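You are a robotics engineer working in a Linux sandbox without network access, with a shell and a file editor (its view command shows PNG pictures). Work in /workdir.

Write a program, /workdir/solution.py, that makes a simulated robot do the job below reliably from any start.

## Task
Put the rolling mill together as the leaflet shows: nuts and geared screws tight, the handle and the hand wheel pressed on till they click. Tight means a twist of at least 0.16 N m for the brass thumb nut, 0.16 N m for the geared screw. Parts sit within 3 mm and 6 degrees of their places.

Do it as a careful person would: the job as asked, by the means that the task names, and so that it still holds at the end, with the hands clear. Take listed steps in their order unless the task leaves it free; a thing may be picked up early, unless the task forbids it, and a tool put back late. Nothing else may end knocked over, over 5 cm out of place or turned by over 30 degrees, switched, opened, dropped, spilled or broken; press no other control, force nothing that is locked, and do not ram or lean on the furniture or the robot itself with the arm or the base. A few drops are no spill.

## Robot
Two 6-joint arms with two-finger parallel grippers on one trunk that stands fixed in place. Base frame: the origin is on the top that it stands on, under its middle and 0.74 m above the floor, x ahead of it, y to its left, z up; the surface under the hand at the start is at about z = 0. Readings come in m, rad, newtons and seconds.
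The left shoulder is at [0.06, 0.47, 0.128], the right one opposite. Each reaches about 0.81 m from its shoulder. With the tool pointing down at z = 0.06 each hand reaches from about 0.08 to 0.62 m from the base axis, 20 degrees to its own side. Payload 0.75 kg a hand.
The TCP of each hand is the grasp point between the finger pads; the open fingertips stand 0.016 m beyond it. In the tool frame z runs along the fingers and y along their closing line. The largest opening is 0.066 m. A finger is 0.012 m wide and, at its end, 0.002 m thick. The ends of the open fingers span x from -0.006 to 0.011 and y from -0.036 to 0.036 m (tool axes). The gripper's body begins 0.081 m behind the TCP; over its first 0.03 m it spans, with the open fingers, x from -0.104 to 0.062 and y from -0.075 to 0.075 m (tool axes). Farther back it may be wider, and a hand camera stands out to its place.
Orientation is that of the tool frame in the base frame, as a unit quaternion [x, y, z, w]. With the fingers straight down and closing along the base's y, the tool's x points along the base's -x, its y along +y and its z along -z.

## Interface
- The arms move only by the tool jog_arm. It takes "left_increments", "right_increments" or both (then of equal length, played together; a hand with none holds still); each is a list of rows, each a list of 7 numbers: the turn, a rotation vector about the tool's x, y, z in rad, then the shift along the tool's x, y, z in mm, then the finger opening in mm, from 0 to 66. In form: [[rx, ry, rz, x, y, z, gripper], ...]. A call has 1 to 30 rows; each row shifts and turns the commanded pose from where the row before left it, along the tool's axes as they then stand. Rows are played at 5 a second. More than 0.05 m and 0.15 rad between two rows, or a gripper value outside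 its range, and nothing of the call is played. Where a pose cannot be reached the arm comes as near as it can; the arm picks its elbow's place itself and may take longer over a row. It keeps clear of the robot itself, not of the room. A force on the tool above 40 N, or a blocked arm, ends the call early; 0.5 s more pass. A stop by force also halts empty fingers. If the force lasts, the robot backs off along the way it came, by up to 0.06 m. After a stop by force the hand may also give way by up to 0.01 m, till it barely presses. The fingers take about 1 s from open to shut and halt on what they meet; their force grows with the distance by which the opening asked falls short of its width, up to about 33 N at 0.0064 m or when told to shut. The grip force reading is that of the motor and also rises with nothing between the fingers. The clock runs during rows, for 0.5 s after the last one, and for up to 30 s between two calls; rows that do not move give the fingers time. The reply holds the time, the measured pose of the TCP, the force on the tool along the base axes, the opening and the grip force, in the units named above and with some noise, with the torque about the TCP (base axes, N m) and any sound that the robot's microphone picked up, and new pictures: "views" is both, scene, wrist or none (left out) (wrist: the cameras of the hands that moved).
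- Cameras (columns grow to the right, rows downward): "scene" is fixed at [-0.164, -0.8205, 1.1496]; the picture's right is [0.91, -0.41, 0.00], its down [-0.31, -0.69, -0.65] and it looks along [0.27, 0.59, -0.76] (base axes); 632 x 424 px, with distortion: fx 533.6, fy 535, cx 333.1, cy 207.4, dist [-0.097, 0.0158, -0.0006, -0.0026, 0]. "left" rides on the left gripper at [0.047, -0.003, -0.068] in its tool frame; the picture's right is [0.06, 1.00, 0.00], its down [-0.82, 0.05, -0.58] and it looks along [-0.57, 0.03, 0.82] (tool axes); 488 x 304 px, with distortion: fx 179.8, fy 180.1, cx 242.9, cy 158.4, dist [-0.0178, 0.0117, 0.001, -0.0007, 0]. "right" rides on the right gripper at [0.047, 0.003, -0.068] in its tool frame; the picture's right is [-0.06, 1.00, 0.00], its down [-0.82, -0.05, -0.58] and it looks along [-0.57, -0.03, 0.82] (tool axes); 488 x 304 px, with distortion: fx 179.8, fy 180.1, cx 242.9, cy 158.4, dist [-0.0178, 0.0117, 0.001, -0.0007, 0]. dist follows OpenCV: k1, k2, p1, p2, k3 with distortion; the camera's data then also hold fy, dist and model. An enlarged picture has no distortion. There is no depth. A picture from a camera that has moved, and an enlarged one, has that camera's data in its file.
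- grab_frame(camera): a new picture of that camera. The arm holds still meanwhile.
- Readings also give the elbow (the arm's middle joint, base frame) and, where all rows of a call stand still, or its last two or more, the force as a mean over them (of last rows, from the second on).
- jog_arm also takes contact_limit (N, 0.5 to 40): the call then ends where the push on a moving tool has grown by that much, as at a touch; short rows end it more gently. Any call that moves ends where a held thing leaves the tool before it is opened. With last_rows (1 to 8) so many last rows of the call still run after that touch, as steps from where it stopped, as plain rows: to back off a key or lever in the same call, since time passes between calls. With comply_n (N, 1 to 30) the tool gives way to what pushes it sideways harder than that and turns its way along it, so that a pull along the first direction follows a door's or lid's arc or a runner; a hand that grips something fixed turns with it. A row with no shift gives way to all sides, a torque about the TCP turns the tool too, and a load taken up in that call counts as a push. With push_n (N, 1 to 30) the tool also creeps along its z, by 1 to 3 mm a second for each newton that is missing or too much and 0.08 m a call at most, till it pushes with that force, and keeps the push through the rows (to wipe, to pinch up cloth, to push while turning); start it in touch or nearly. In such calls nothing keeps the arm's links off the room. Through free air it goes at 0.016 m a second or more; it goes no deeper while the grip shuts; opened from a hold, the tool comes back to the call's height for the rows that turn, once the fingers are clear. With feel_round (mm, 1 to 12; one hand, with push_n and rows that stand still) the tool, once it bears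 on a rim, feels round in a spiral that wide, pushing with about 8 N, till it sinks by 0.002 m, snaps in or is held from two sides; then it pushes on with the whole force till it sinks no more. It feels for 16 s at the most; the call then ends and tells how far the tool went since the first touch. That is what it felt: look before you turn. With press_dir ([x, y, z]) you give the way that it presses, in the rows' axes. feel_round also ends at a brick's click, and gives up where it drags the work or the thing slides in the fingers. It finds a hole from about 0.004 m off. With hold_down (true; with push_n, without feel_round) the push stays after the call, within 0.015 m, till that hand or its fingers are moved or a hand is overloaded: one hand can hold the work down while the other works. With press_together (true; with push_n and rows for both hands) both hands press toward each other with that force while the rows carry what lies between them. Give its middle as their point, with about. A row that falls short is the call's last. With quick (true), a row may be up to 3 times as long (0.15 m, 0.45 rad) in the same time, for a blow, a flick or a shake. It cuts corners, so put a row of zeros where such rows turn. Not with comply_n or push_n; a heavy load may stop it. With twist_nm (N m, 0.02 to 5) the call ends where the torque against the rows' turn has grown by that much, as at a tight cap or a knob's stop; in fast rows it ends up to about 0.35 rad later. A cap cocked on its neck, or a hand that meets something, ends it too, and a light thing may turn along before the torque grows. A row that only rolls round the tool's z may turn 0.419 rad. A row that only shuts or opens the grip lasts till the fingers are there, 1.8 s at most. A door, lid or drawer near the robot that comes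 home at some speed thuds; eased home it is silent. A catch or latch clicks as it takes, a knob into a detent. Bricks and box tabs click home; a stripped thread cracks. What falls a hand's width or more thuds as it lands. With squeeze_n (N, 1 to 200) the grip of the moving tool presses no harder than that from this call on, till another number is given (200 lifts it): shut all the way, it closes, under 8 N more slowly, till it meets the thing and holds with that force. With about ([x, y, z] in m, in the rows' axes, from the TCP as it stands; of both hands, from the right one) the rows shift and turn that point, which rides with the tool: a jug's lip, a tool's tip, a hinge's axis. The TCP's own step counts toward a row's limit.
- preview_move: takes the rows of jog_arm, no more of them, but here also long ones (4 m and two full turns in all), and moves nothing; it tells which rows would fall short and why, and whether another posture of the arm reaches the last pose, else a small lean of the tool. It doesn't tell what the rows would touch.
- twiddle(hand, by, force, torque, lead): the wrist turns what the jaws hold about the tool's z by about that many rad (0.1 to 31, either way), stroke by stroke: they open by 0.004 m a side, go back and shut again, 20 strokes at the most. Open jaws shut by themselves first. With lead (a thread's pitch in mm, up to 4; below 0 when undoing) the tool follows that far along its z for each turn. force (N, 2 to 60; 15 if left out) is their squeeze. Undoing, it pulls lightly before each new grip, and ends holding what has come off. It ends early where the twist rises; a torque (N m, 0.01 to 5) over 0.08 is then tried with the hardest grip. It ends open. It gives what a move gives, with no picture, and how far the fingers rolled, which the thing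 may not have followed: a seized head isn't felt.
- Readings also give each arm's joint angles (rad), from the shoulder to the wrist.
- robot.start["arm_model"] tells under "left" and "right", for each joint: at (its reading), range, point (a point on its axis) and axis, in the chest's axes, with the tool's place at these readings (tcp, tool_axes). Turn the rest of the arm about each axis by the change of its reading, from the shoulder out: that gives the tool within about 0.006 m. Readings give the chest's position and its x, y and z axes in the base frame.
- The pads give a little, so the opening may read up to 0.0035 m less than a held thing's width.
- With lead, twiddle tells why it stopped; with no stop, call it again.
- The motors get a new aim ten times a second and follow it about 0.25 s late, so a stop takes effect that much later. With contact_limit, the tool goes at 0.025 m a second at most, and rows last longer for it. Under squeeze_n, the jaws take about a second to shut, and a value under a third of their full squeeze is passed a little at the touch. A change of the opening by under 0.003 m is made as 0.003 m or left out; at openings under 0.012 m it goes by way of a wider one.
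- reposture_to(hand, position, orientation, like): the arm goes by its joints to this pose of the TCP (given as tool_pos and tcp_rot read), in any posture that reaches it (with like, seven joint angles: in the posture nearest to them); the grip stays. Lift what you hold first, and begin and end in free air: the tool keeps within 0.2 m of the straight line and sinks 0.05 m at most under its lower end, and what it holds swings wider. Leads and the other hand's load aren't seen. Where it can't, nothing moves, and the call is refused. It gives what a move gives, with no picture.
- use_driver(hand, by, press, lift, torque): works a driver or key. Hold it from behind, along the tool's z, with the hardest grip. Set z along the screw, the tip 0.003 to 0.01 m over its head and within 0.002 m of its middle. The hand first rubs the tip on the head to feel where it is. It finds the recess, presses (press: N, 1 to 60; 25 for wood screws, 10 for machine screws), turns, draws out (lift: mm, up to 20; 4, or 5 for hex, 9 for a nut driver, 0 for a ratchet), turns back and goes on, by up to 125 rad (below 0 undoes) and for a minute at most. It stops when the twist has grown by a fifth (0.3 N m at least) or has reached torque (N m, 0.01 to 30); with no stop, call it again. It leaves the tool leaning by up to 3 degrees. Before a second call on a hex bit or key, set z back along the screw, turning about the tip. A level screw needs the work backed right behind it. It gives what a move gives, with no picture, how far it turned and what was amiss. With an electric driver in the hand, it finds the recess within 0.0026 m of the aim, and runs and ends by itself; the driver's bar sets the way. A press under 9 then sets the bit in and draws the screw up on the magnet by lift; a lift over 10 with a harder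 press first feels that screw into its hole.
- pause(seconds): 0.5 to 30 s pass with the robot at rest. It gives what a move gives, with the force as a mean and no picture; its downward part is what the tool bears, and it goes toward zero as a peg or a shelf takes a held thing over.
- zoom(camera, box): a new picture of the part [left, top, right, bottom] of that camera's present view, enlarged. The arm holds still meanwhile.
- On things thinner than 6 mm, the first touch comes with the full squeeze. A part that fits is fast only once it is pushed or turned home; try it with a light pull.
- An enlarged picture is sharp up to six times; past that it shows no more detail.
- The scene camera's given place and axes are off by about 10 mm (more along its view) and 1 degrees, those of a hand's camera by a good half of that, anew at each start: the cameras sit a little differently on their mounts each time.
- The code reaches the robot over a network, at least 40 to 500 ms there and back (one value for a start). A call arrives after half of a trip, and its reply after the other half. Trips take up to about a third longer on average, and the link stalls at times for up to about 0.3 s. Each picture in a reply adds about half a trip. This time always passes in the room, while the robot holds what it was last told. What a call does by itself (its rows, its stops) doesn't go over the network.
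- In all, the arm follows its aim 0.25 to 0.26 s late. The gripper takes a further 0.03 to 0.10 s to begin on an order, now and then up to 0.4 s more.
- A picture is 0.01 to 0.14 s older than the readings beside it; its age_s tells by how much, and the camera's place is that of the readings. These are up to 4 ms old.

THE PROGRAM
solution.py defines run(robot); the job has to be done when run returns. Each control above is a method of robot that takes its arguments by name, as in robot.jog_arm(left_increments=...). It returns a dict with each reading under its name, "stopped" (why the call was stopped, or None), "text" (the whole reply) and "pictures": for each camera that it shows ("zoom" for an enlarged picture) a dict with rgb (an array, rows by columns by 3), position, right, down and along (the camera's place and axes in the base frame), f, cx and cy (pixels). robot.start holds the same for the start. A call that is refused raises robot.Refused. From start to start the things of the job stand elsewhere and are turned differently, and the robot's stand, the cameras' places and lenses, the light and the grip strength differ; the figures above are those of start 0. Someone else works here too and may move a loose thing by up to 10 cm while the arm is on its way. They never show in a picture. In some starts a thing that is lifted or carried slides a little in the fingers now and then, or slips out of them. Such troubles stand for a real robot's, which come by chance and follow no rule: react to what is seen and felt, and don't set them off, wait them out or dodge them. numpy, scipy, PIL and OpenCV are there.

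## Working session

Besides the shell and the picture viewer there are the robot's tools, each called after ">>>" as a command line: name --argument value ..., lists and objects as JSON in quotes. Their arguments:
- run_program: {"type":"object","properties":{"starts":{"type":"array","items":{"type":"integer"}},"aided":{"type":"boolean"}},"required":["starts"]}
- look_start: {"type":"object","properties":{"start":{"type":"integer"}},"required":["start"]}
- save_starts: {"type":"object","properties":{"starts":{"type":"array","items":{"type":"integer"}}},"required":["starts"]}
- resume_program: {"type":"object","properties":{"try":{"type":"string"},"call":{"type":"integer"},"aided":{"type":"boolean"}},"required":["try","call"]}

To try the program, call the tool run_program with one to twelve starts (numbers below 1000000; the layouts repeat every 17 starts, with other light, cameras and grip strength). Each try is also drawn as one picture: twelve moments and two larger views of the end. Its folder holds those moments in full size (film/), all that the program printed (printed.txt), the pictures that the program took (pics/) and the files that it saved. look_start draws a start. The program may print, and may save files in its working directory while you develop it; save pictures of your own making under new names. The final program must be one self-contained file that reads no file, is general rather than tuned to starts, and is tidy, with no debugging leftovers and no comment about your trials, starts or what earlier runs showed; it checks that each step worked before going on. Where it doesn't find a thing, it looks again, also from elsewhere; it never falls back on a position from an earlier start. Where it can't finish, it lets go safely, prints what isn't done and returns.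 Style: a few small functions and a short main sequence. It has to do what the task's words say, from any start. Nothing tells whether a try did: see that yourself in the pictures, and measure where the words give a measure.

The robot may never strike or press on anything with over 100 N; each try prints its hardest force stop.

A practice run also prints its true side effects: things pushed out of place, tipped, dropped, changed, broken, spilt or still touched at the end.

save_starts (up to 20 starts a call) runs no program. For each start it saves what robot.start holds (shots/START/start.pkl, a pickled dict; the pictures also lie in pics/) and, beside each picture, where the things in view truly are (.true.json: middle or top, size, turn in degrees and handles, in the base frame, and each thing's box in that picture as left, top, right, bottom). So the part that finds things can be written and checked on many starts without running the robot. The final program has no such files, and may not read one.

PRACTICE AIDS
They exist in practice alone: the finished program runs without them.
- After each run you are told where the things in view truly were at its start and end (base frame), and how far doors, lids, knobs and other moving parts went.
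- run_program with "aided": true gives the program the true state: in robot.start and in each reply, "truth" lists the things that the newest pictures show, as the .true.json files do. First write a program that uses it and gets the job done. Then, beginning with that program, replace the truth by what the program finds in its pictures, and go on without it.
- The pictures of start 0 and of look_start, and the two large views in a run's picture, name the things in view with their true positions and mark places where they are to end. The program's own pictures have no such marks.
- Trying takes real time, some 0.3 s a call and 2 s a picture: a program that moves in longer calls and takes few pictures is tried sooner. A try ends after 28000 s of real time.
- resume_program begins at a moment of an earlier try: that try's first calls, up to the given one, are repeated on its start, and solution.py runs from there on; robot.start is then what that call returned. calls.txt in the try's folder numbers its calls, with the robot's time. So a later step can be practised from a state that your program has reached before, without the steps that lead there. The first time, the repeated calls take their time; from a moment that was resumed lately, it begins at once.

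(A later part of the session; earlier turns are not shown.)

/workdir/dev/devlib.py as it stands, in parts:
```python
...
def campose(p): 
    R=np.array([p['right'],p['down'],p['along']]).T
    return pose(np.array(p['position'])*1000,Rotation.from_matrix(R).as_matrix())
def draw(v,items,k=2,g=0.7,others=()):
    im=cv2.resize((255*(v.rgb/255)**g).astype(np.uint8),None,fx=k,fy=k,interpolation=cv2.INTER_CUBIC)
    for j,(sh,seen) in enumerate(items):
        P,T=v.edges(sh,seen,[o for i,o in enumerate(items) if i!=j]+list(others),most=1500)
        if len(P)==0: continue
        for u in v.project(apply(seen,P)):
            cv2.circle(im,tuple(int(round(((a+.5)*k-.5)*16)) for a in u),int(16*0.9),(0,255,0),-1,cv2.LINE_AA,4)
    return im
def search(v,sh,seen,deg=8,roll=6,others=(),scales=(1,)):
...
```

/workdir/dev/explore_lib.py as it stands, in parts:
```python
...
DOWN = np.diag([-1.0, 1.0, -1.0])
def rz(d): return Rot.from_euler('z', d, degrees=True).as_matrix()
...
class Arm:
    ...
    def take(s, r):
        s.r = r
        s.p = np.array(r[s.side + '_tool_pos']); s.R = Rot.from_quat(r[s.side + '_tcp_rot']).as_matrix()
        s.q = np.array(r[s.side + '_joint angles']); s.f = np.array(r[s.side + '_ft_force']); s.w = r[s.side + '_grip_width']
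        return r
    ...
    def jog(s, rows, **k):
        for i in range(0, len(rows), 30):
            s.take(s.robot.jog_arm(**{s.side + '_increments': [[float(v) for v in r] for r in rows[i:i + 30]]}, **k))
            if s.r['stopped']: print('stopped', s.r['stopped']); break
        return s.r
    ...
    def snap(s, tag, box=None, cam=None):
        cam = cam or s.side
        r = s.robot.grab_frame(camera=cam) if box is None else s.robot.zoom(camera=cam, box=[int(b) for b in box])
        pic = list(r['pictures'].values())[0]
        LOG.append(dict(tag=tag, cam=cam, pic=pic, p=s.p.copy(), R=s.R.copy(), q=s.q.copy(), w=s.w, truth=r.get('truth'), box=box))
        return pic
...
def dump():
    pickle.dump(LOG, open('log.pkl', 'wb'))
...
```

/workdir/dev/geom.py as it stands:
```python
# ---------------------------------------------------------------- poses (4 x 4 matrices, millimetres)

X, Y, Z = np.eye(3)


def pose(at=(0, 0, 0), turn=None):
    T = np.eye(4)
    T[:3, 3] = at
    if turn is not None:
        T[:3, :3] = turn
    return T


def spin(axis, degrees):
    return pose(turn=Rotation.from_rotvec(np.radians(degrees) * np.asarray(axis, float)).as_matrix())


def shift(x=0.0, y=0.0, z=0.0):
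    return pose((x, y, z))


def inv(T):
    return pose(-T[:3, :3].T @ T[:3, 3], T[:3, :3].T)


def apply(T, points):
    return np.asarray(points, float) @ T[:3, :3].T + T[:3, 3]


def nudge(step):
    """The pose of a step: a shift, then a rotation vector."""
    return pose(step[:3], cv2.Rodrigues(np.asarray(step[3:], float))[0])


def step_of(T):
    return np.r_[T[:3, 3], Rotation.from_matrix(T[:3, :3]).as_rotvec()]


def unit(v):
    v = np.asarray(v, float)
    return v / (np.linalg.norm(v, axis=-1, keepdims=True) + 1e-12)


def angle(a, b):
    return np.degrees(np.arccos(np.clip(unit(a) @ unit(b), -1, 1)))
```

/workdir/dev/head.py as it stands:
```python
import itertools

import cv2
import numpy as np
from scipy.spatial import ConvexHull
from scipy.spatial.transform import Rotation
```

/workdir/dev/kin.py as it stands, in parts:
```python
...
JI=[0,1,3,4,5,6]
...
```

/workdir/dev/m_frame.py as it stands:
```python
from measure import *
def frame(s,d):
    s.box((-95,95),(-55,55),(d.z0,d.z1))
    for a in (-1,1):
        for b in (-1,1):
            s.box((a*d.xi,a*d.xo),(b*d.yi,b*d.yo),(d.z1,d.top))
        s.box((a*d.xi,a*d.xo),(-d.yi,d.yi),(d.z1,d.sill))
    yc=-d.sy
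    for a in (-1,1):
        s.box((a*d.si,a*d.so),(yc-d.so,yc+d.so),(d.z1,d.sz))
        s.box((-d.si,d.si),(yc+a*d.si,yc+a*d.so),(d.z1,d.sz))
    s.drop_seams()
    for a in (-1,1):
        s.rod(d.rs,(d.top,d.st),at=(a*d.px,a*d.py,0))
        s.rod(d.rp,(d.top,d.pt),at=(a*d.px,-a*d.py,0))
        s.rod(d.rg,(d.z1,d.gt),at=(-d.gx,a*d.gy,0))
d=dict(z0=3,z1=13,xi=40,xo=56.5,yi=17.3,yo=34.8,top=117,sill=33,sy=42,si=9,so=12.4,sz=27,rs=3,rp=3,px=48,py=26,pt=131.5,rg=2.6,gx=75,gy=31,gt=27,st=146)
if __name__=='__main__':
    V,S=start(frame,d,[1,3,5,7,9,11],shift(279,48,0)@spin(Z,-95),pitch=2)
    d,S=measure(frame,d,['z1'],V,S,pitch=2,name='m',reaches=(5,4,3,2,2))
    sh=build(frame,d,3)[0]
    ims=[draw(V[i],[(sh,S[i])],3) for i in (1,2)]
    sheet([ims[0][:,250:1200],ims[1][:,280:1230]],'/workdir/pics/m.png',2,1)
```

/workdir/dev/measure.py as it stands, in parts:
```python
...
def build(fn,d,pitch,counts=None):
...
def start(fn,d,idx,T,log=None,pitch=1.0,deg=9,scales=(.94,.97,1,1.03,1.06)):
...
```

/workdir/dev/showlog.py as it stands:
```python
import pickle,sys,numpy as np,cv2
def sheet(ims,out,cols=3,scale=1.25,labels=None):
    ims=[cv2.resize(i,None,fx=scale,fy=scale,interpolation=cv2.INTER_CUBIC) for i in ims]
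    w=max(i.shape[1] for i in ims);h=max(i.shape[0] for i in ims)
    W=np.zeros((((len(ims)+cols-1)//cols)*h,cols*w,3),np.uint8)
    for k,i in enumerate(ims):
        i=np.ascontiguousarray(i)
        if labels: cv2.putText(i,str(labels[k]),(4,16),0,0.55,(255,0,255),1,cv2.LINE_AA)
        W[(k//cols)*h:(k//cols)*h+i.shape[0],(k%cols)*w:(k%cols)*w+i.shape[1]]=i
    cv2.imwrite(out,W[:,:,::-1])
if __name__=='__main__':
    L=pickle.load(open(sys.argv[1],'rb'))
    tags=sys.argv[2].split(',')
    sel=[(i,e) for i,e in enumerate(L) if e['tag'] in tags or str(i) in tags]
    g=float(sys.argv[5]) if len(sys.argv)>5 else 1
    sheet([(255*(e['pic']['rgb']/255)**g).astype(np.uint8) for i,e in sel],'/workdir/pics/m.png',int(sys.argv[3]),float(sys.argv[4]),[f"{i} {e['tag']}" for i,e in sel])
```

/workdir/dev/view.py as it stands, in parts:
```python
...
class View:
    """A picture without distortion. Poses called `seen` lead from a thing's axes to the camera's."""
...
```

```bash
cd /workdir; ls runs; head -21 runs/006_start1/small.txt
```

```text
002_start0
003_start0
004_start0
005_start0
006_start1
006_start2
006_start3
left 3 1 [ 0.5 -0.   1.6] [ 2.4 -2.4  1.6]
left 3 1 [0.1 0.1 0.1] [ 3.6 -3.3  0.3]
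left 3 1 [ 1.5 -0.4  0.4] [ 3.1 -3.5  0.8]
left 3 -1 [0.1 0.1 0. ] [ 1.5 -1.9  0.7]
left 3 -1 [ 0.   0.  -0.1] [ 1.1 -0.9 -0.3]
left 3 -1 [-0.3  0.2 -0.1] [-0.4 -1.2 -0.6]
left 3 -1 [-0.3  0.6 -0.3] [-1.2  1.2 -1.2]
left 4 1 [-0.4  0.2 -0.2] [ 0.5 -1.1 -1.5]
left 4 1 [-1.   0.8  0.1] [ 1.6 -1.  -0.6]
left 4 1 [-0.1  0.2 -0.1] [ 1.1 -0.9 -0.9]
left 4 -1 [ 0.   0.  -0.1] [ 0.9 -0.9 -0.6]
left 4 -1 [ 0.  -0.1 -0.1] [-0.5  0.9 -0.4]
left 4 -1 [-0.9 -0.7 -1.5] [-1.2  2.3 -1.3]
left 4 -1 [-0.1 -0.3 -0.9] [-1.6  0.1 -1.6]
left 5 1 [ 0.1 -0.1 -0.1] [-0.7  1.6 -0.8]
left 5 1 [-0.2 -0.2  0. ] [ 0.4  1.  -0.1]
left 5 1 [-0.  -0.3 -0.2] [-0.3  0.3  1.1]
left 5 -1 [0. 0. 0.] [0.6 0.4 0.3]
left 5 -1 [ 0.3 -0.3  0. ] [-1.1  1.1  0.3]
left 5 -1 [ 0.1 -0.1  0. ] [-0.6  1.3 -0.9]
left 5 -1 [-0.3 -0.1 -1. ] [-2.8  3.3 -0.9]
```

```bash
cd /workdir/dev
cat > cal1.py <<'EOF'
from kin import *
from m_frame import frame
from measure import build
d=dict(z0=5.3,z1=13,xi=39.6,xo=56.4,yi=17.4,yo=34.6,top=116.5,sill=32.3,sy=42.2,si=8.9,so=12.4,sz=26.6,rs=2.95,rp=2.9,px=48.1,py=26.1,pt=131,rg=2.6,gx=75,gy=31.2,gt=25.8,st=145)
sh=build(frame,d,2)[0]
out=[];ims=[]
for s in (1,2,3):
    L=pickle.load(open(f'/workdir/runs/006_start{s}/log.pkl','rb'))
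    fr=json.load(open(f'/workdir/shots/{s}/pics/000_scene.true.json'))['things'][0]
    F=shift(fr['centre'][0]*1000,fr['centre'][1]*1000,0)@spin(Z,fr['yaw'])
    for e in L:
        if e['tag']!='cal': continue
        v=View(e['pic']); C=campose(e['pic']); S0=inv(C)@F
        sc,S=search(v,sh,S0,9,6,scales=(.97,1,1.03))
        S,info,q=v.fit(sh,S,np.diag([10,10,10,.1,.1,.1])**2,reaches=(8,5,3,2))
        T=pose(e['p']*1000,e['R'])
        err=step_of(inv(T)@F@inv(S)@inv(C)@T)*[1,1,1,57.3,57.3,57.3]
        if s==1: print(s,e['cam'],round(sc,2),round(q,2),err,(inv(T)@C)[:3,3],(np.sqrt(np.diag(np.linalg.inv(info)))*[1,1,1,57,57,57])[2:5])
        out.append(dict(s=s,h=e['cam'],C=C,T=T,q=e['q'][JI],S=S,info=info,F=F,qual=q)); ims.append(draw(v,[(sh,S)],1))
pickle.dump(out,open('cal1.pkl','wb')); print(np.round([o['qual'] for o in out],2))
EOF
time python3 cal1.py;  python3 showlog.py ../runs/006_start1/log.pkl fing 5 0.8 0.45
```

```text
1 left 0.49 0.69 [-4.37  1.63  8.07 -0.73  1.35 -1.07] [ 46.89  -1.37 -67.94] [1.29 0.29 0.36]
1 left 0.47 0.67 [-4.81  0.42  7.67 -0.98  0.77 -2.15] [ 47.02  -1.38 -68.19] [1.   0.24 0.3 ]
1 left 0.48 0.67 [-4.49  0.47  8.19 -1.1   0.72 -2.26] [ 46.61  -1.67 -68.14] [1.03 0.24 0.29]
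1 left 0.4 0.57 [-7.71  4.42  7.35 -1.03 -0.59 -2.11] [ 45.81  -2.48 -67.93] [1.57 0.4  0.37]
1 left 0.46 0.66 [-4.45  0.73  6.33 -1.13  0.97 -2.31] [ 47.17  -1.65 -68.39] [1.9  0.39 0.41]
1 left 0.46 0.64 [-3.14  1.92  9.2  -0.77  0.59 -2.17] [ 47.04  -1.84 -68.09] [1.65 0.32 0.35]
1 left 0.5 0.67 [-4.47  2.07  7.57 -0.9   1.3  -1.34] [ 47.13  -1.72 -68.13] [1.33 0.32 0.4 ]
1 left 0.47 0.68 [-12.08   1.7    5.83  -0.7   -0.72  -1.7 ] [ 45.9   -3.33 -68.11] [2.11 0.42 0.41]
1 left 0.48 0.68 [-11.03   3.61   6.07  -0.84  -0.44  -2.03] [ 45.91  -3.3  -67.72] [2.14 0.41 0.43]
1 left 0.47 0.68 [-4.33  1.6   8.95 -0.74  1.32 -1.43] [ 47.12  -1.74 -68.2 ] [0.84 0.22 0.31]
1 left 0.47 0.67 [-7.16  2.18  8.   -1.5   0.51 -2.3 ] [ 46.28  -2.09 -67.96] [1.48 0.32 0.41]
1 left 0.37 0.61 [-9.5   2.05  6.89 -0.94 -1.04 -0.98] [ 45.7   -2.48 -67.93] [0.71 0.24 0.23]
1 left 0.51 0.76 [-3.95  0.65  8.07 -0.29  1.56 -1.39] [ 47.54  -1.41 -68.13] [1.22 0.27 0.35]
1 left 0.44 0.64 [-5.3   3.32  6.52 -1.07  0.93 -1.48] [ 46.9   -1.69 -67.72] [1.47 0.27 0.37]
1 right 0.49 0.81 [ 0.73 -4.13 -8.4  -1.7  -0.02  0.7 ] [ 46.84   4.46 -67.99] [1.29 0.28 0.39]
1 right 0.44 0.8 [-1.85 -8.24 -3.95 -0.58  0.76  1.2 ] [ 47.75   4.42 -68.82] [0.68 0.18 0.21]
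1 right 0.31 0.76 [-7.25 -8.39 -2.95  0.79  0.43  0.9 ] [ 48.49   2.85 -69.17] [0.9  0.24 0.22]
1 right 0.31 0.75 [-7.5  -8.16 -3.22  0.84  0.42  0.86] [ 48.85   2.9  -68.93] [0.9  0.23 0.22]
1 right 0.49 0.77 [ 0.48 -5.52 -4.06 -1.31  0.23  1.24] [ 46.8    4.55 -68.99] [0.76 0.2  0.23]
1 right 0.43 0.81 [-1.82 -8.83 -5.97 -0.05  0.78  0.95] [ 48.3   3.9 -68.8] [1.25 0.24 0.31]
1 right 0.43 0.83 [-1.88 -8.92 -5.9  -0.07  0.77  0.93] [ 48.31   3.88 -68.7 ] [1.26 0.23 0.31]
1 right 0.42 0.7 [-2.52 -7.46 -7.61 -0.4   0.77  1.06] [ 48.54   4.12 -68.05] [1.56 0.4  0.38]
1 right 0.49 0.79 [-4.61 -8.51 -7.95  0.3   0.79  1.13] [ 48.42   3.46 -68.22] [1.79 0.36 0.41]
1 right 0.5 0.7 [-1.73 -5.81 -6.59 -1.12  0.46  1.08] [ 47.53   4.62 -68.7 ] [1.04 0.28 0.32]
1 right 0.37 0.76 [-9.24 -5.66 -4.11  1.24 -0.13  0.99] [ 48.57   2.44 -68.58] [0.8  0.22 0.21]
1 right 0.41 0.79 [-9.14 -4.83 -6.6   1.07 -0.11  0.76] [ 48.94   2.11 -68.02] [1.   0.22 0.26]
1 right 0.38 0.72 [-9.95 -6.46 -4.97  1.1  -0.38  0.69] [ 48.65   2.1  -68.58] [1.33 0.27 0.31]
1 right 0.39 0.71 [-9.96 -6.59 -5.36  1.07 -0.35  0.68] [ 48.69   2.29 -68.43] [1.3  0.26 0.31]
[0.69 0.67 0.67 0.57 0.66 0.64 0.67 0.68 0.68 0.68 0.67 0.61 0.76 0.64 0.81 0.8  0.76 0.75 0.77 0.81 0.83 0.7  0.79 0.7  0.76 0.79 0.72 0.71 0.75 0.77 0.71 0.7  0.77 0.71 0.77 0.67 0.75 0.72 0.52
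 0.7  0.76 0.73 0.77 0.79 0.81 0.8  0.82 0.81 0.72 0.82 0.69 0.75 0.75 0.78 0.76 0.78 0.74 0.81 0.73 0.8  0.72 0.73 0.75 0.73 0.7  0.63 0.78 0.74 0.76 0.77 0.6  0.64 0.64 0.65 0.61 0.62 0.59 0.56
 0.68 0.61 0.63 0.63 0.69 0.62]
real	0m10.671s
user	0m19.394s
sys	0m0.451s
```

View /workdir/pics/m.png

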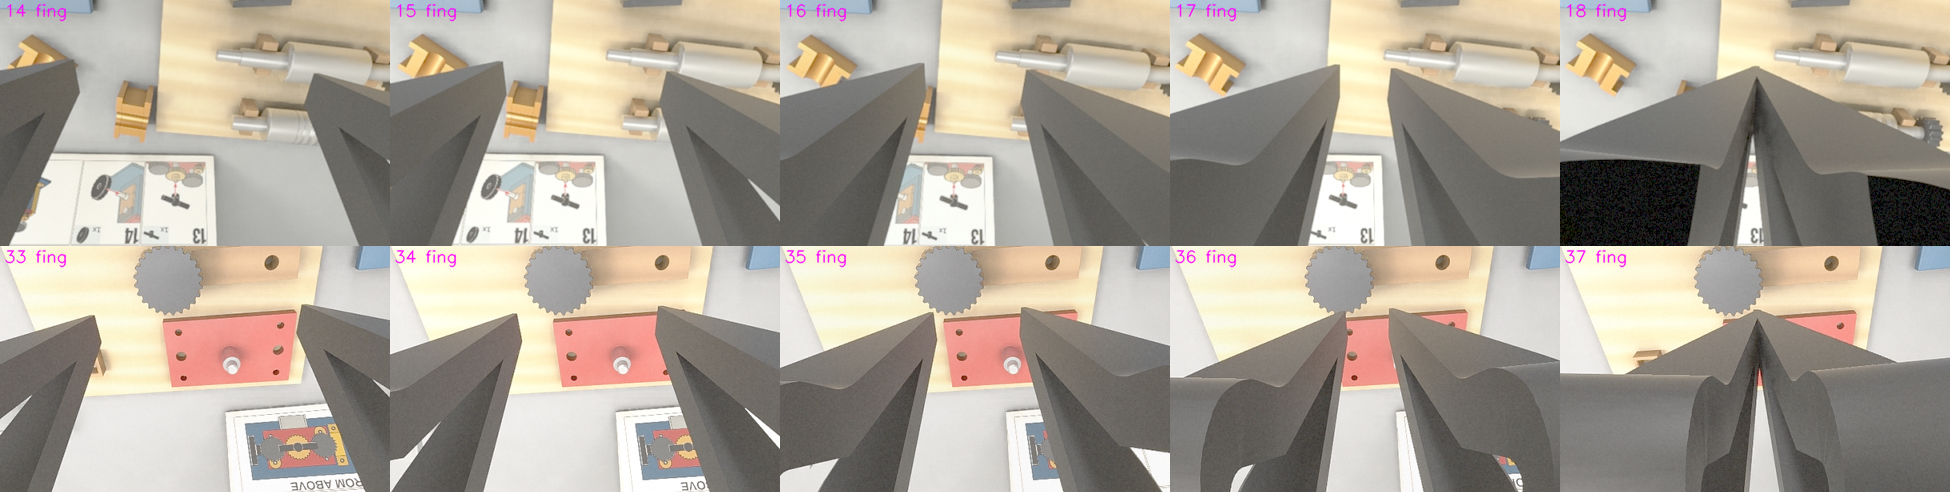

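```bash
cd /workdir/dev; cat > kin2.py <<'EOF'
from devlib import *
from scipy.optimize import least_squares
JI=[0,1,3,4,5,6]
PT=np.array([[0,0,0],[0,0,0],[59.55,0,300],[59.55,0,500],[59.55,0,600],[59.55,0,700.]])
AX=np.array([Z,Y,Y,Z,Y,Z])
COM=np.array([[0,0,0],[20,0,226],[59.55,0,406],[59.55,0,551],[59.55,0,647],[59.55-25,0,705.]]); MASS=np.array([0,.79,.32,.41,.115,.6])
def chain(q,sg):
    T=shift(60,470*sg,128); P=[];A=[];C=[]
    for k in range(6):
        ax=AX[k]*(-sg if AX[k][2] else 1)
        P.append(apply(T,PT[k])); A.append(T[:3,:3]@ax)
        R=cv2.Rodrigues(ax*q[k])[0]; T=T@pose(PT[k]-R@PT[k],R); C.append(apply(T,COM[k]))
    P,A,C=np.array(P),np.array(A),np.array(C)
    tau=np.array([A[k]@np.cross(C[k:]-P[k],-Z*9.81e-3*MASS[k:,None]).sum(0) for k in range(6)])
    return T@shift(59.55,0,799.8),P,A,tau
def jac(T,P,A): return np.r_[np.cross(A,T[:3,3]-P).T,A.T]
def ik(G,q,sg):
    q=np.array(q,float); W=np.array([1,1,1,200,200,200.])
    for i in range(60):
        T,P,A,_=chain(q,sg); J=jac(T,P,A)*W[:,None]
        e=np.r_[G[:3,3]-T[:3,3],200*Rotation.from_matrix(G[:3,:3]@T[:3,:3].T).as_rotvec()]
        if np.linalg.norm(e)<.002: break
        d=np.linalg.solve(J.T@J+25*np.eye(6),J.T@e); q=q+d*min(1,.3/np.abs(d).max())
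    return q,np.linalg.norm(e)
MOUNT={'left':nudge(np.r_[47,-3,-68,np.radians([-28.05,-26.41,83.61])]),'right':nudge(np.r_[47,3,-68,np.radians([-26.82,-28.51,90.24])])}
EOF
cat > cal2.py <<'EOF'
from kin2 import *
D=pickle.load(open('cal1.pkl','rb'))
SG={'left':1,'right':-1}
for o in D:
    o['qq']=ik(o['T'],o['q'],SG[o['h']])[0]; o['tau']=chain(o['qq'],SG[o['h']])[3]
    o['W']=np.linalg.cholesky(np.linalg.inv(np.linalg.inv(o['info']*4)+np.diag([.2,.2,.2,.001,.001,.001])**2)).T
print(np.std([o['qq']-o['q'] for o in D],0)*1000, np.mean([o['qq']-o['q'] for o in D],0)*1000)
print('tau',np.min([o['tau'] for o in D],0),np.max([o['tau'] for o in D],0))
def go(mode):
  for s in (1,2,3):
    def res(x,show=False):
        out=[];E=[]
        for o in D:
            if o['s']!=s: continue
            p=x[3:].reshape(2,-1)[int(o['h']=='right')]; F=o['F']@shift(x[0],x[1])@spin(Z,x[2])
            dq=p[:6]+(p[12:18]*o['tau'] if 'c' in mode else 0)+(p[18:24]*np.tanh(o['tau']/.03) if 'b' in mode else 0)
            T=chain(o['qq']+np.radians(dq),SG[o['h']])[0]
            C=T@MOUNT[o['h']]@nudge(np.r_[p[6:9],np.radians(p[9:12])])
            e=step_of(inv(o['S'])@inv(C)@F); out.append(o['W']@e); E.append(step_of(o['S']@inv(F)@C)*[1,1,1,57.3,57.3,57.3])
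        if show: return np.array(E),np.concatenate(out)
        return np.concatenate(out+[x[:3]/.3,x[3:]/np.tile([2]*6+[4,4,4,1,1,1]+[3]*6+[1]*6,2)])
    r=least_squares(res,np.zeros(51),loss='soft_l1'); E,w=res(r.x,True)
    print(mode,s,'chi',w.std().round(2),E.std(0))
    for p in r.x[3:].reshape(2,-1): print('   off',p[:6],'mount',p[6:12],'c',p[12:18],'b',p[18:])
for m in ('','c','cb'): go(m)
EOF
time python3 cal2.py
```

```text
[ 0.71  5.18 10.47  1.29  5.5   1.75] [ 0.08 -1.18  2.03 -0.36 -1.21  0.59]
tau [ 0.    3.52  2.68 -0.45 -0.07 -0.05] [0.   8.23 3.92 0.32 0.49 0.05]
 1 chi 1.1 [0.69 1.36 0.77 0.24 0.13 0.12]
   off [ 0.46  0.08 -0.27 -1.57  0.7   1.43] mount [ 0.36  2.03 11.09  0.02  0.21 -0.24] c [ 0. -0.  0.  0. -0. -0.] b [ 0. -0. -0. -0.  0.  0.]
   off [-0.53  0.36 -0.83  0.48  1.96  0.38] mount [-2.15  4.85 -1.88 -0.67  0.2   0.4 ] c [0. 0. 0. 0. 0. 0.] b [0. 0. 0. 0. 0. 0.]
 2 chi 1.05 [1.07 0.59 0.47 0.08 0.2  0.17]
   off [ 1.54  0.39 -0.33 -4.07 -0.52  5.46] mount [-7.82 -0.48 -1.12 -0.56  0.1  -0.3 ] c [ 0. -0. -0.  0.  0.  0.] b [-0.  0. -0.  0.  0.  0.]
   off [-0.11 -0.04 -0.13  0.57 -0.59  0.09] mount [-0.33  2.55 12.88 -0.4  -0.07 -0.01] c [0. 0. 0. 0. 0. 0.] b [0. 0. 0. 0. 0. 0.]
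 3 chi 1.2 [0.69 1.08 0.75 0.19 0.11 0.14]
   off [-0.99 -0.27  0.38  2.    0.3   0.33] mount [-3.02 -5.98  3.07  0.14  0.3   0.26] c [ 0. -0. -0.  0. -0.  0.] b [-0.  0.  0.  0. -0.  0.]
   off [ 0.01 -0.14 -0.23  1.37 -0.81 -0.36] mount [ 0.07 -1.89 -2.67 -0.51  0.35  0.12] c [0. 0. 0. 0. 0. 0.] b [0. 0. 0. 0. 0. 0.]
c 1 chi 1.05 [0.7  1.36 0.79 0.23 0.13 0.12]
   off [ 0.39  0.2   0.11 -1.54  0.61  1.4 ] mount [ 0.34  2.13 10.84  0.02  0.2  -0.24] c [-0.   -0.02 -0.09 -0.03 -0.02 -2.86] b [ 0. -0.  0.  0.  0. -0.]
   off [-0.53  0.46  0.05  0.45  1.71  0.36] mount [-2.39  5.33 -2.06 -0.64  0.21  0.4 ] c [ 0.   -0.02 -0.22 -0.14  0.49  0.07] b [0. 0. 0. 0. 0. 0.]
c 2 chi 0.99 [1.02 0.58 0.47 0.09 0.19 0.16]
   off [ 1.56  0.82 -0.31 -4.06 -0.55  5.38] mount [-7.65 -0.19 -1.71 -0.57  0.1  -0.3 ] c [-0.   -0.04 -0.04 -0.23  0.05  0.52] b [ 0. -0.  0. -0.  0.  0.]
   off [-0.15 -0.89  0.91  0.68 -0.76  0.17] mount [-0.41  2.1  14.04 -0.48 -0.1   0.  ] c [-0.    0.07 -0.24  0.68  0.69 -0.98] b [0. 0. 0. 0. 0. 0.]
c 3 chi 1.12 [0.65 0.98 0.64 0.16 0.12 0.13]
   off [-0.97 -0.2  -0.44  2.    0.38  0.3 ] mount [-3.02 -5.94  2.87  0.16  0.29  0.27] c [ 0.    0.01  0.18 -0.14 -0.15  0.76] b [-0. -0. -0. -0. -0. -0.]
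   off [-0.11 -0.67 -0.13  1.53 -0.66 -0.39] mount [ 0.43 -2.34 -1.2  -0.49  0.29  0.05] c [-0.    0.03  0.05  0.66 -0.54  0.03] b [0. 0. 0. 0. 0. 0.]
cb 1 chi 1.05 [0.71 1.36 0.78 0.23 0.14 0.11]
   off [ 0.37  0.17  0.09 -1.53  0.23  1.4 ] mount [ 0.31  2.16 10.73  0.02  0.2  -0.23] c [-0.   -0.02 -0.09 -0.04 -0.02  0.13] b [ 0.    0.04  0.02  0.    0.37 -0.19]
   off [-0.54  0.38  0.03  0.45  1.42  0.37] mount [-2.38  5.33 -2.08 -0.64  0.2   0.4 ] c [ 0.   -0.02 -0.22 -0.14  0.49  0.21] b [-0.    0.09  0.01 -0.    0.29 -0.01]
cb 2 chi 0.94 [1.01 0.58 0.47 0.09 0.19 0.16]
   off [ 1.58  0.66 -0.08 -4.06 -0.6   5.33] mount [-7.71 -0.18 -1.56 -0.56  0.1  -0.3 ] c [-0.   -0.05 -0.09 -0.03 -0.02  0.55] b [ 0.    0.16 -0.02 -0.03  0.04 -0.01]
   off [-0.14 -1.09  1.25  0.65 -0.71  0.26] mount [-0.49  1.76 14.02 -0.41 -0.16 -0.01] c [-0.    0.11 -0.37 -0.2   0.45  0.21] b [-0.   -0.25  0.28  0.12 -0.17 -0.16]
cb 3 chi 1.07 [0.66 0.97 0.61 0.17 0.12 0.14]
   off [-0.98 -0.19 -0.47  2.02  0.36  0.27] mount [-3.02 -5.84  2.88  0.14  0.3   0.28] c [ 0.    0.01  0.24 -0.17 -0.48 -0.95] b [ 0.   -0.05 -0.12  0.    0.07  0.08]
   off [-0.13 -0.51 -0.57  1.56 -0.44 -0.38] mount [ 0.61 -2.6  -1.07 -0.5   0.26  0.03] c [ 0.    0.03  0.17  1.08 -0.67 -0.25] b [ 0.   -0.12 -0.14 -0.08 -0.07  0.02]
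real	4m23.938s
user	4m46.242s
sys	0m0.092s
```

```bash
cd /workdir/dev
cat > e5.py <<'EOF'
def run(robot):
    L, R = Arm(robot, 'left'), Arm(robot, 'right')
    rng=np.random.default_rng(1); rec=[]
    L.go([0.33,0.35,0.27],DOWN)
    for P in ((330,-300,200),(300,0,210)):
        G=pose(P,DOWN)
        R.take(robot.reposture_to(hand='right',position=[p/1000 for p in P],orientation=[0,1,0,0],like=[float(v) for v in R.q])); print(R.r['text'][:60],R.p)
        q0=ik(G,R.q[JI],-1)[0]; q=q0.copy()
        for i in range(75):
            dq=rng.normal(0,1,6)*[.005,.005,.005,.015,.015,.015]*(3 if i%10==0 else 1)-(q-q0)*.15
            if i%5==4: dq*=0
            q=q+dq; G2=chain(q,-1)[0]; st=step_of(inv(G)@G2); G=G2
            R.jog([[*st[3:],*st[:3],66]])
            rec.append(dict(cmd=q.copy(),q=R.q[JI],T=pose(R.p*1000,R.R),f=R.f,t=R.r['right_wrist_torque'],time=R.r['time']))
    pickle.dump(rec,open('fric.pkl','wb'))
    for yaw,w in ((-27,66),(63,66),(63,20),(153,40)):
        R.grip=w; R.go([0.36,-0.35,0.16],rz(yaw)@DOWN,2)
        c=robot.start['pictures']['scene']; d=np.array([0.36,-0.35,0.235])-c['position']
        u=np.array([c['cx'],c['cy']])+c['f']*np.array([d@c['right'],d@c['down']])/(d@c['along'])
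        R.snap('hand',[u[0]-135,u[1]-80,u[0]+135,u[1]+101],'scene')
    dump()
EOF
cat head.py geom.py explore_lib.py <(sed 1,2d kin2.py) e5.py > ../solution.py
```

```text
(no output)
```

>>> run_program --starts '[6]'

```text
start 6: the program ran to its end; ended at 139 s after 165 calls; force stops 0; side effects: none; picture: runs/007_start6/film.png
truly, at the start (base frame, m): mill frame middle [0.295, 0.038, 0.073], turned -64.0 degrees; short bronze bearing middle [0.325, 0.526, 0.011], turned 91.0 degrees; tall bronze bearing middle [0.399, 0.462, 0.023], turned -39.0 degrees; black pressure block middle [0.035, 0.139, 0.009], turned 157.0 degrees; short bronze bearing middle [0.192, 0.488, 0.011], turned -158.0 degrees; tall bronze bearing middle [0.296, 0.272, 0.027], turned 120.0 degrees; black pressure block middle [0.537, 0.33, 0.009], turned 87.0 degrees; plain roller middle [0.383, 0.303, 0.032], turned -180.0 degrees; grooved roller middle [0.445, 0.316, 0.032], turned -180.0 degrees; gear guard middle [0.276, 0.413, 0.058], turned -90.0 degrees; feed table middle [0.335, -0.421, 0.033], turned -170.0 degrees; red bridge middle [0.429, -0.175, 0.03], turned -90.0 degrees; mill washer middle [0.278, -0.215, 0.018], turned -90.0 degrees; mill washer middle [0.236, -0.215, 0.018], turned -90.0 degrees; brass gear middle [0.14, -0.334, 0.015], turned 125.0 degrees; brass thumb nut middle [0.444, 0.104, 0.007], turned 68.0 degrees
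truly, at the end (base frame, m): mill frame middle [0.295, 0.038, 0.073], turned -64.0 degrees; short bronze bearing middle [0.325, 0.526, 0.011], turned 91.0 degrees; tall bronze bearing middle [0.399, 0.462, 0.023], turned -39.0 degrees; short bronze bearing middle [0.192, 0.488, 0.011], turned -158.0 degrees; tall bronze bearing middle [0.296, 0.272, 0.027], turned 120.0 degrees; black pressure block middle [0.537, 0.33, 0.009], turned 87.0 degrees; plain roller middle [0.383, 0.303, 0.032], turned -180.0 degrees; grooved roller middle [0.445, 0.316, 0.032], turned -180.0 degrees; gear guard middle [0.276, 0.413, 0.058], turned -90.0 degrees; feed table middle [0.335, -0.421, 0.033], turned -170.0 degrees; red bridge middle [0.429, -0.175, 0.03], turned -90.0 degrees; mill washer middle [0.278, -0.215, 0.018], turned -90.0 degrees; mill washer middle [0.236, -0.215, 0.018], turned -90.0 degrees; brass gear middle [0.14, -0.334, 0.015], turned 125.0 degrees; brass thumb nut middle [0.444, 0.104, 0.007], turned 68.0 degrees; geared screw middle [0.512, -0.241, 0.026], turned 82.0 degrees
time: 2.9
left_tool_pos: [0.3338, 0.3468, 0.2668]
left_tcp_r [ 0.3296 -0.2986  0.1927]
time: 63.8
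left_tool_pos: [0.3315, 0.3477, 0.2678]
left_tcp_ [0.2992 0.0001 0.2028]
```

```bash
cd /workdir/dev; python3 -c "import matplotlib; print(matplotlib.__version__)"; cat > plot.py <<'EOF'
import numpy as np,cv2
def panel(series,w=620,h=300,title='',line=True):
    im=np.full((h,w,3),255,np.uint8)
    xs=np.concatenate([s[0] for s in series]); ys=np.concatenate([s[1] for s in series])
    x0,x1,y0,y1=xs.min(),xs.max()+1e-9,ys.min(),ys.max()+1e-9
    f=lambda x,y:(int(45+(x-x0)/(x1-x0)*(w-55)),int(h-20-(y-y0)/(y1-y0)*(h-40)))
    for y in np.linspace(y0,y1,5): cv2.line(im,f(x0,y),f(x1,y),(220,220,220)); cv2.putText(im,f'{y:.1f}',(0,f(x0,y)[1]+4),0,.4,(0,0,0))
    for x in np.linspace(x0,x1,5): cv2.line(im,f(x,y0),f(x,y1),(220,220,220)); cv2.putText(im,f'{x:.1f}',(f(x,y0)[0]-22,h-4),0,.4,(0,0,0))
    for s,c in zip(series,[(220,0,0),(0,0,220),(0,160,0),(200,120,0),(150,0,150),(0,0,0)]):
        P=[f(a,b) for a,b in zip(s[0],s[1])]
        if line: cv2.polylines(im,[np.array(P)],False,c,1,cv2.LINE_AA)
        for p in P: cv2.circle(im,p,2,c,-1)
    cv2.putText(im,title,(50,14),0,.5,(0,0,0)); return im
EOF
cat > fr1.py <<'EOF'
from kin2 import *
from plot import panel
rec=pickle.load(open('../runs/007_start6/fric.pkl','rb'))
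C=np.array([r['cmd'] for r in rec])*1000; Q=np.array([ik(r['T'],r['q'],-1)[0] for r in rec])*1000; Q0=np.array([r['q'] for r in rec])*1000
print((Q-Q0).std(0),(Q-Q0).mean(0))
TAU=np.array([chain(r['q'],-1)[3] for r in rec]); TF=np.array([jac(*chain(r['q'],-1)[:3]).T@np.r_[r['f']/1000,r['t']] for r in rec])
Q=(Q+Q0)/2
ims=[]
for j in range(6):
    dq=np.diff(Q[:,j],prepend=Q[0,j]); s=[slice(1,75),slice(76,150)]
    ims.append(panel([((C-Q)[k,j],dq[k]) for k in s],title=f'j{j}: moved vs cmd-q',line=False))
    print(j,TAU[[10,90],j],[np.polyfit((C-Q)[k,j],TF[k,j]*1000,1) for k in s],np.corrcoef((C-Q)[:75,j],TF[:75,j])[0,1])
sheet(ims,'/workdir/pics/m1.png',3,1)
EOF
python3 fr1.py; python3 showlog.py ../runs/007_start6/log.pkl hand 2 1.3 0.5
```

```text
[0.65 1.59 2.75 0.94 1.85 1.14] [ 0.13 -0.02 -0.21 -0.44 -0.2   0.87]
0 [0. 0.] [array([-11.29,   9.76]), array([-18.86,   8.04])] -0.2019287451152624
1 [3.82 8.19] [array([ -9.05, -66.04]), array([-3.27,  9.35])] -0.21610563315579812
2 [3.52 3.36] [array([-100.65, -650.51]), array([  -2.36, -185.22])] -0.7299705158610402
3 [0.11 0.15] [array([-1.05,  2.89]), array([-12.68,  -8.72])] -0.027675413971126075
4 [0.1  0.05] [array([-20.73, -85.83]), array([ -13.01, -325.99])] -0.30664415178480775
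5 [-0.01 -0.01] [array([-1.31, -2.04]), array([-0.25,  3.32])] -0.291494361218614Traceback (most recent call last):
  File "<string>", line 1, in <module>
    import matplotlib; print(matplotlib.__version__)
    ^^^^^^^^^^^^^^^^^
ModuleNotFoundError: No module named 'matplotlib'
```

View /workdir/pics/m1.png

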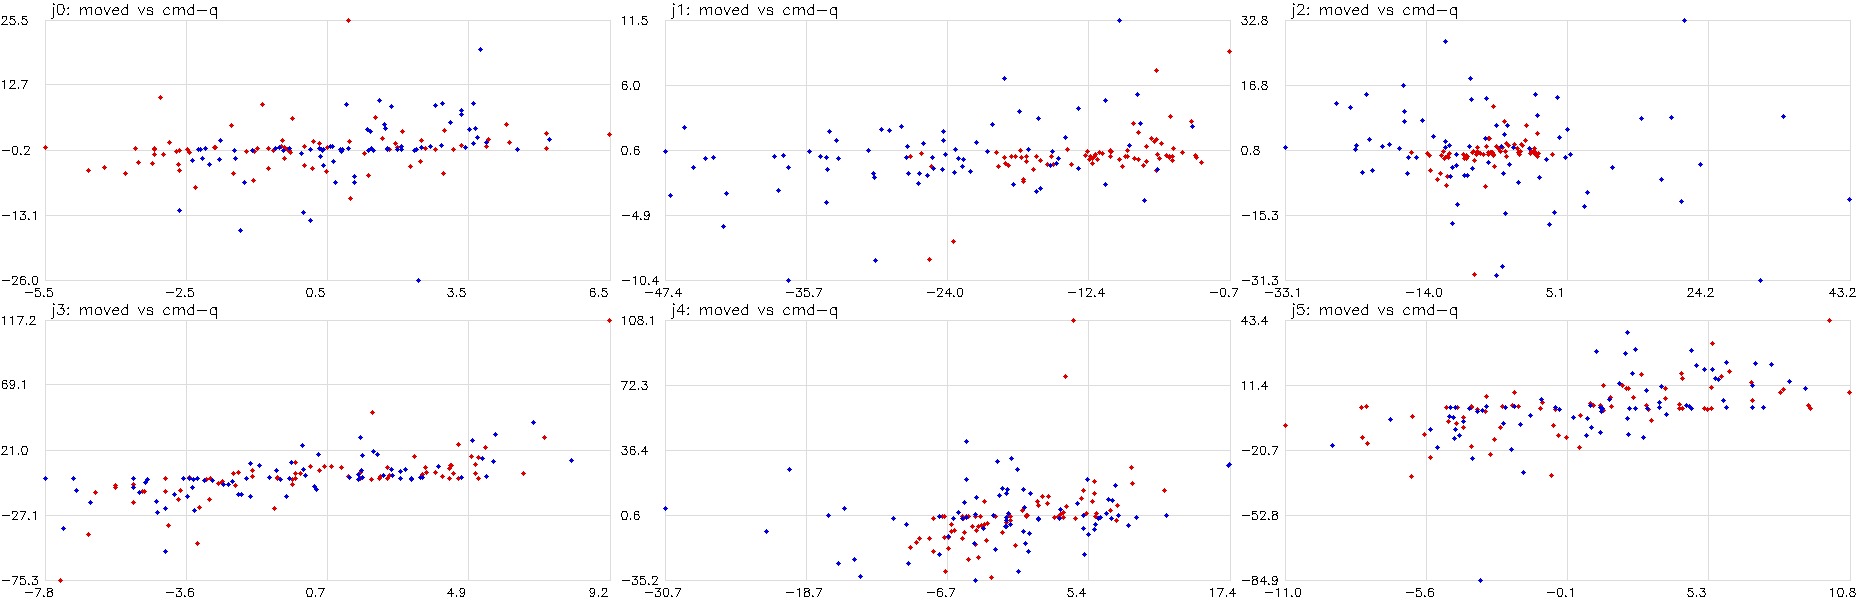

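View /workdir/pics/m.png

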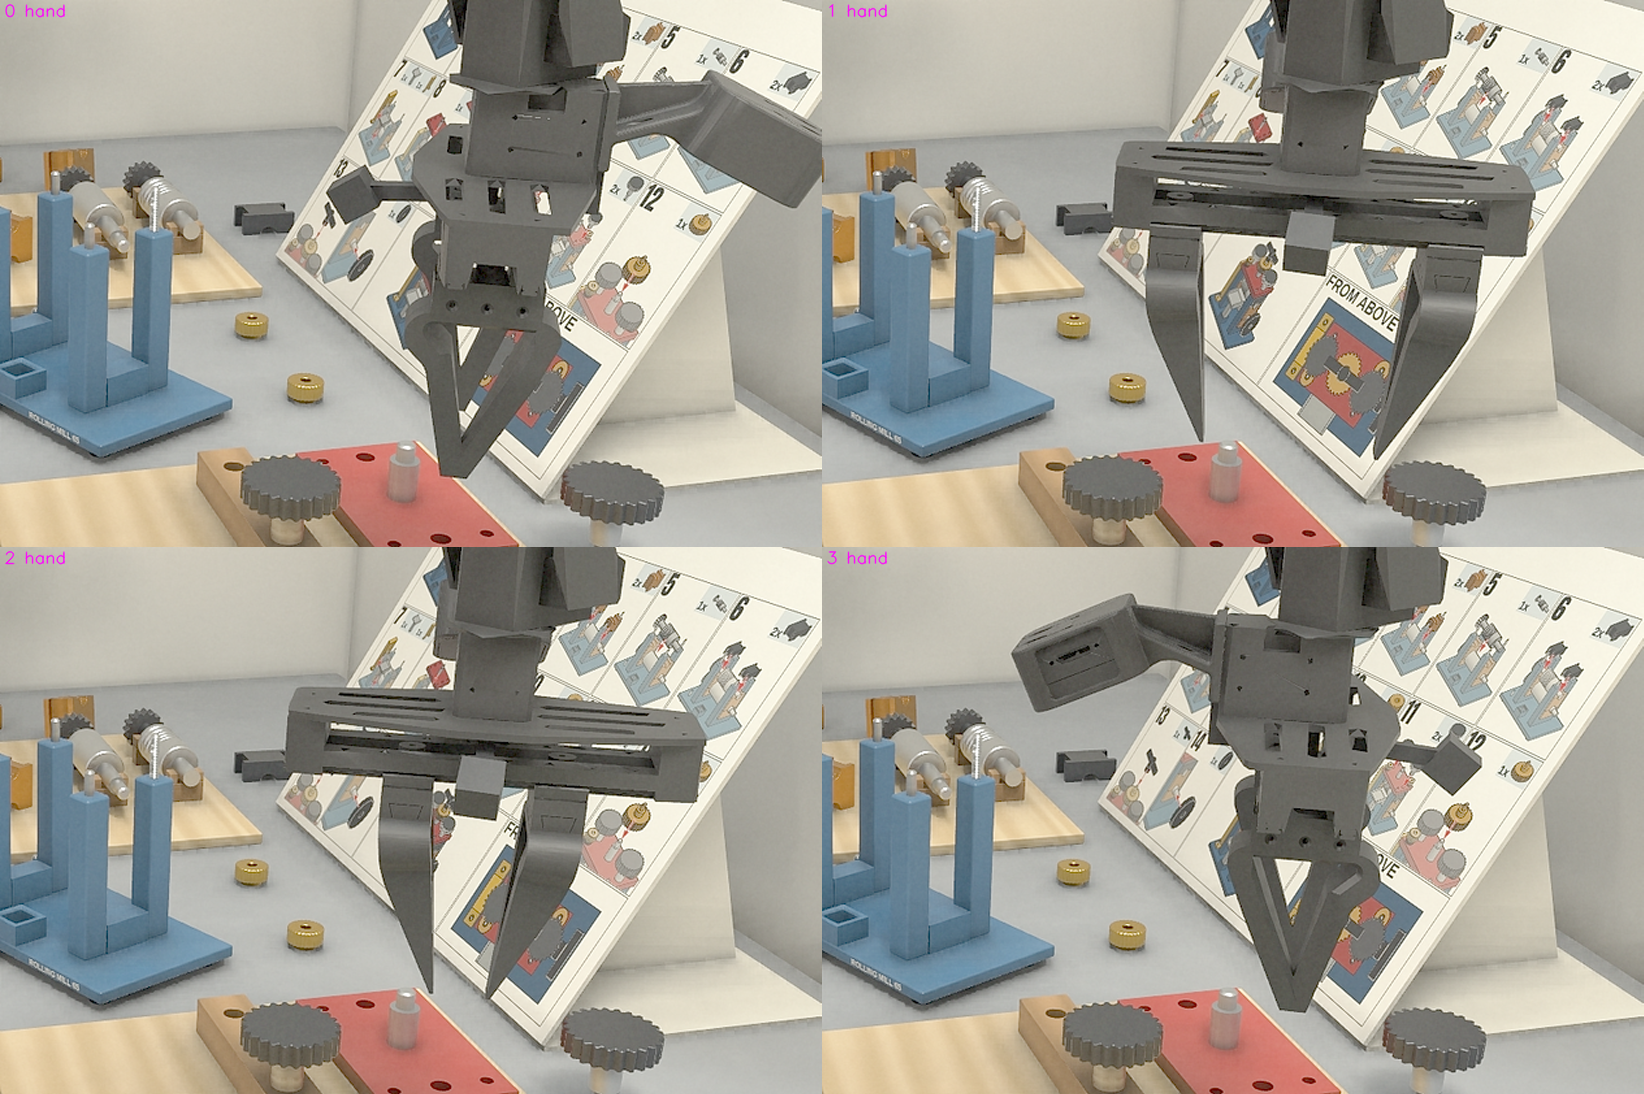

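```bash
cd /workdir/dev
cat >> fr1.py <<'EOF'
ims=[]
for j in range(6):
    k=slice(0,50); n=np.arange(50); o=np.mean((C-Q)[k,j])
    ims.append(panel([(n,C[k,j]-C[0,j]-o),(n,Q[k,j]-C[0,j])],title=f'j{j} cmd red, q blue; offset {o:.1f}',w=900,h=300))
sheet(ims,'/workdir/pics/m1.png',2,1)
print(np.diff([r['time'] for r in rec])[:20])
EOF
python3 fr1.py | tail -1
```

```text
[0.8 0.8 0.7 0.8 0.8 0.7 0.8 0.8 0.8 0.7 0.8 0.8 0.8 0.7 0.8 0.8 0.7 1.  0.8 0.7]
```

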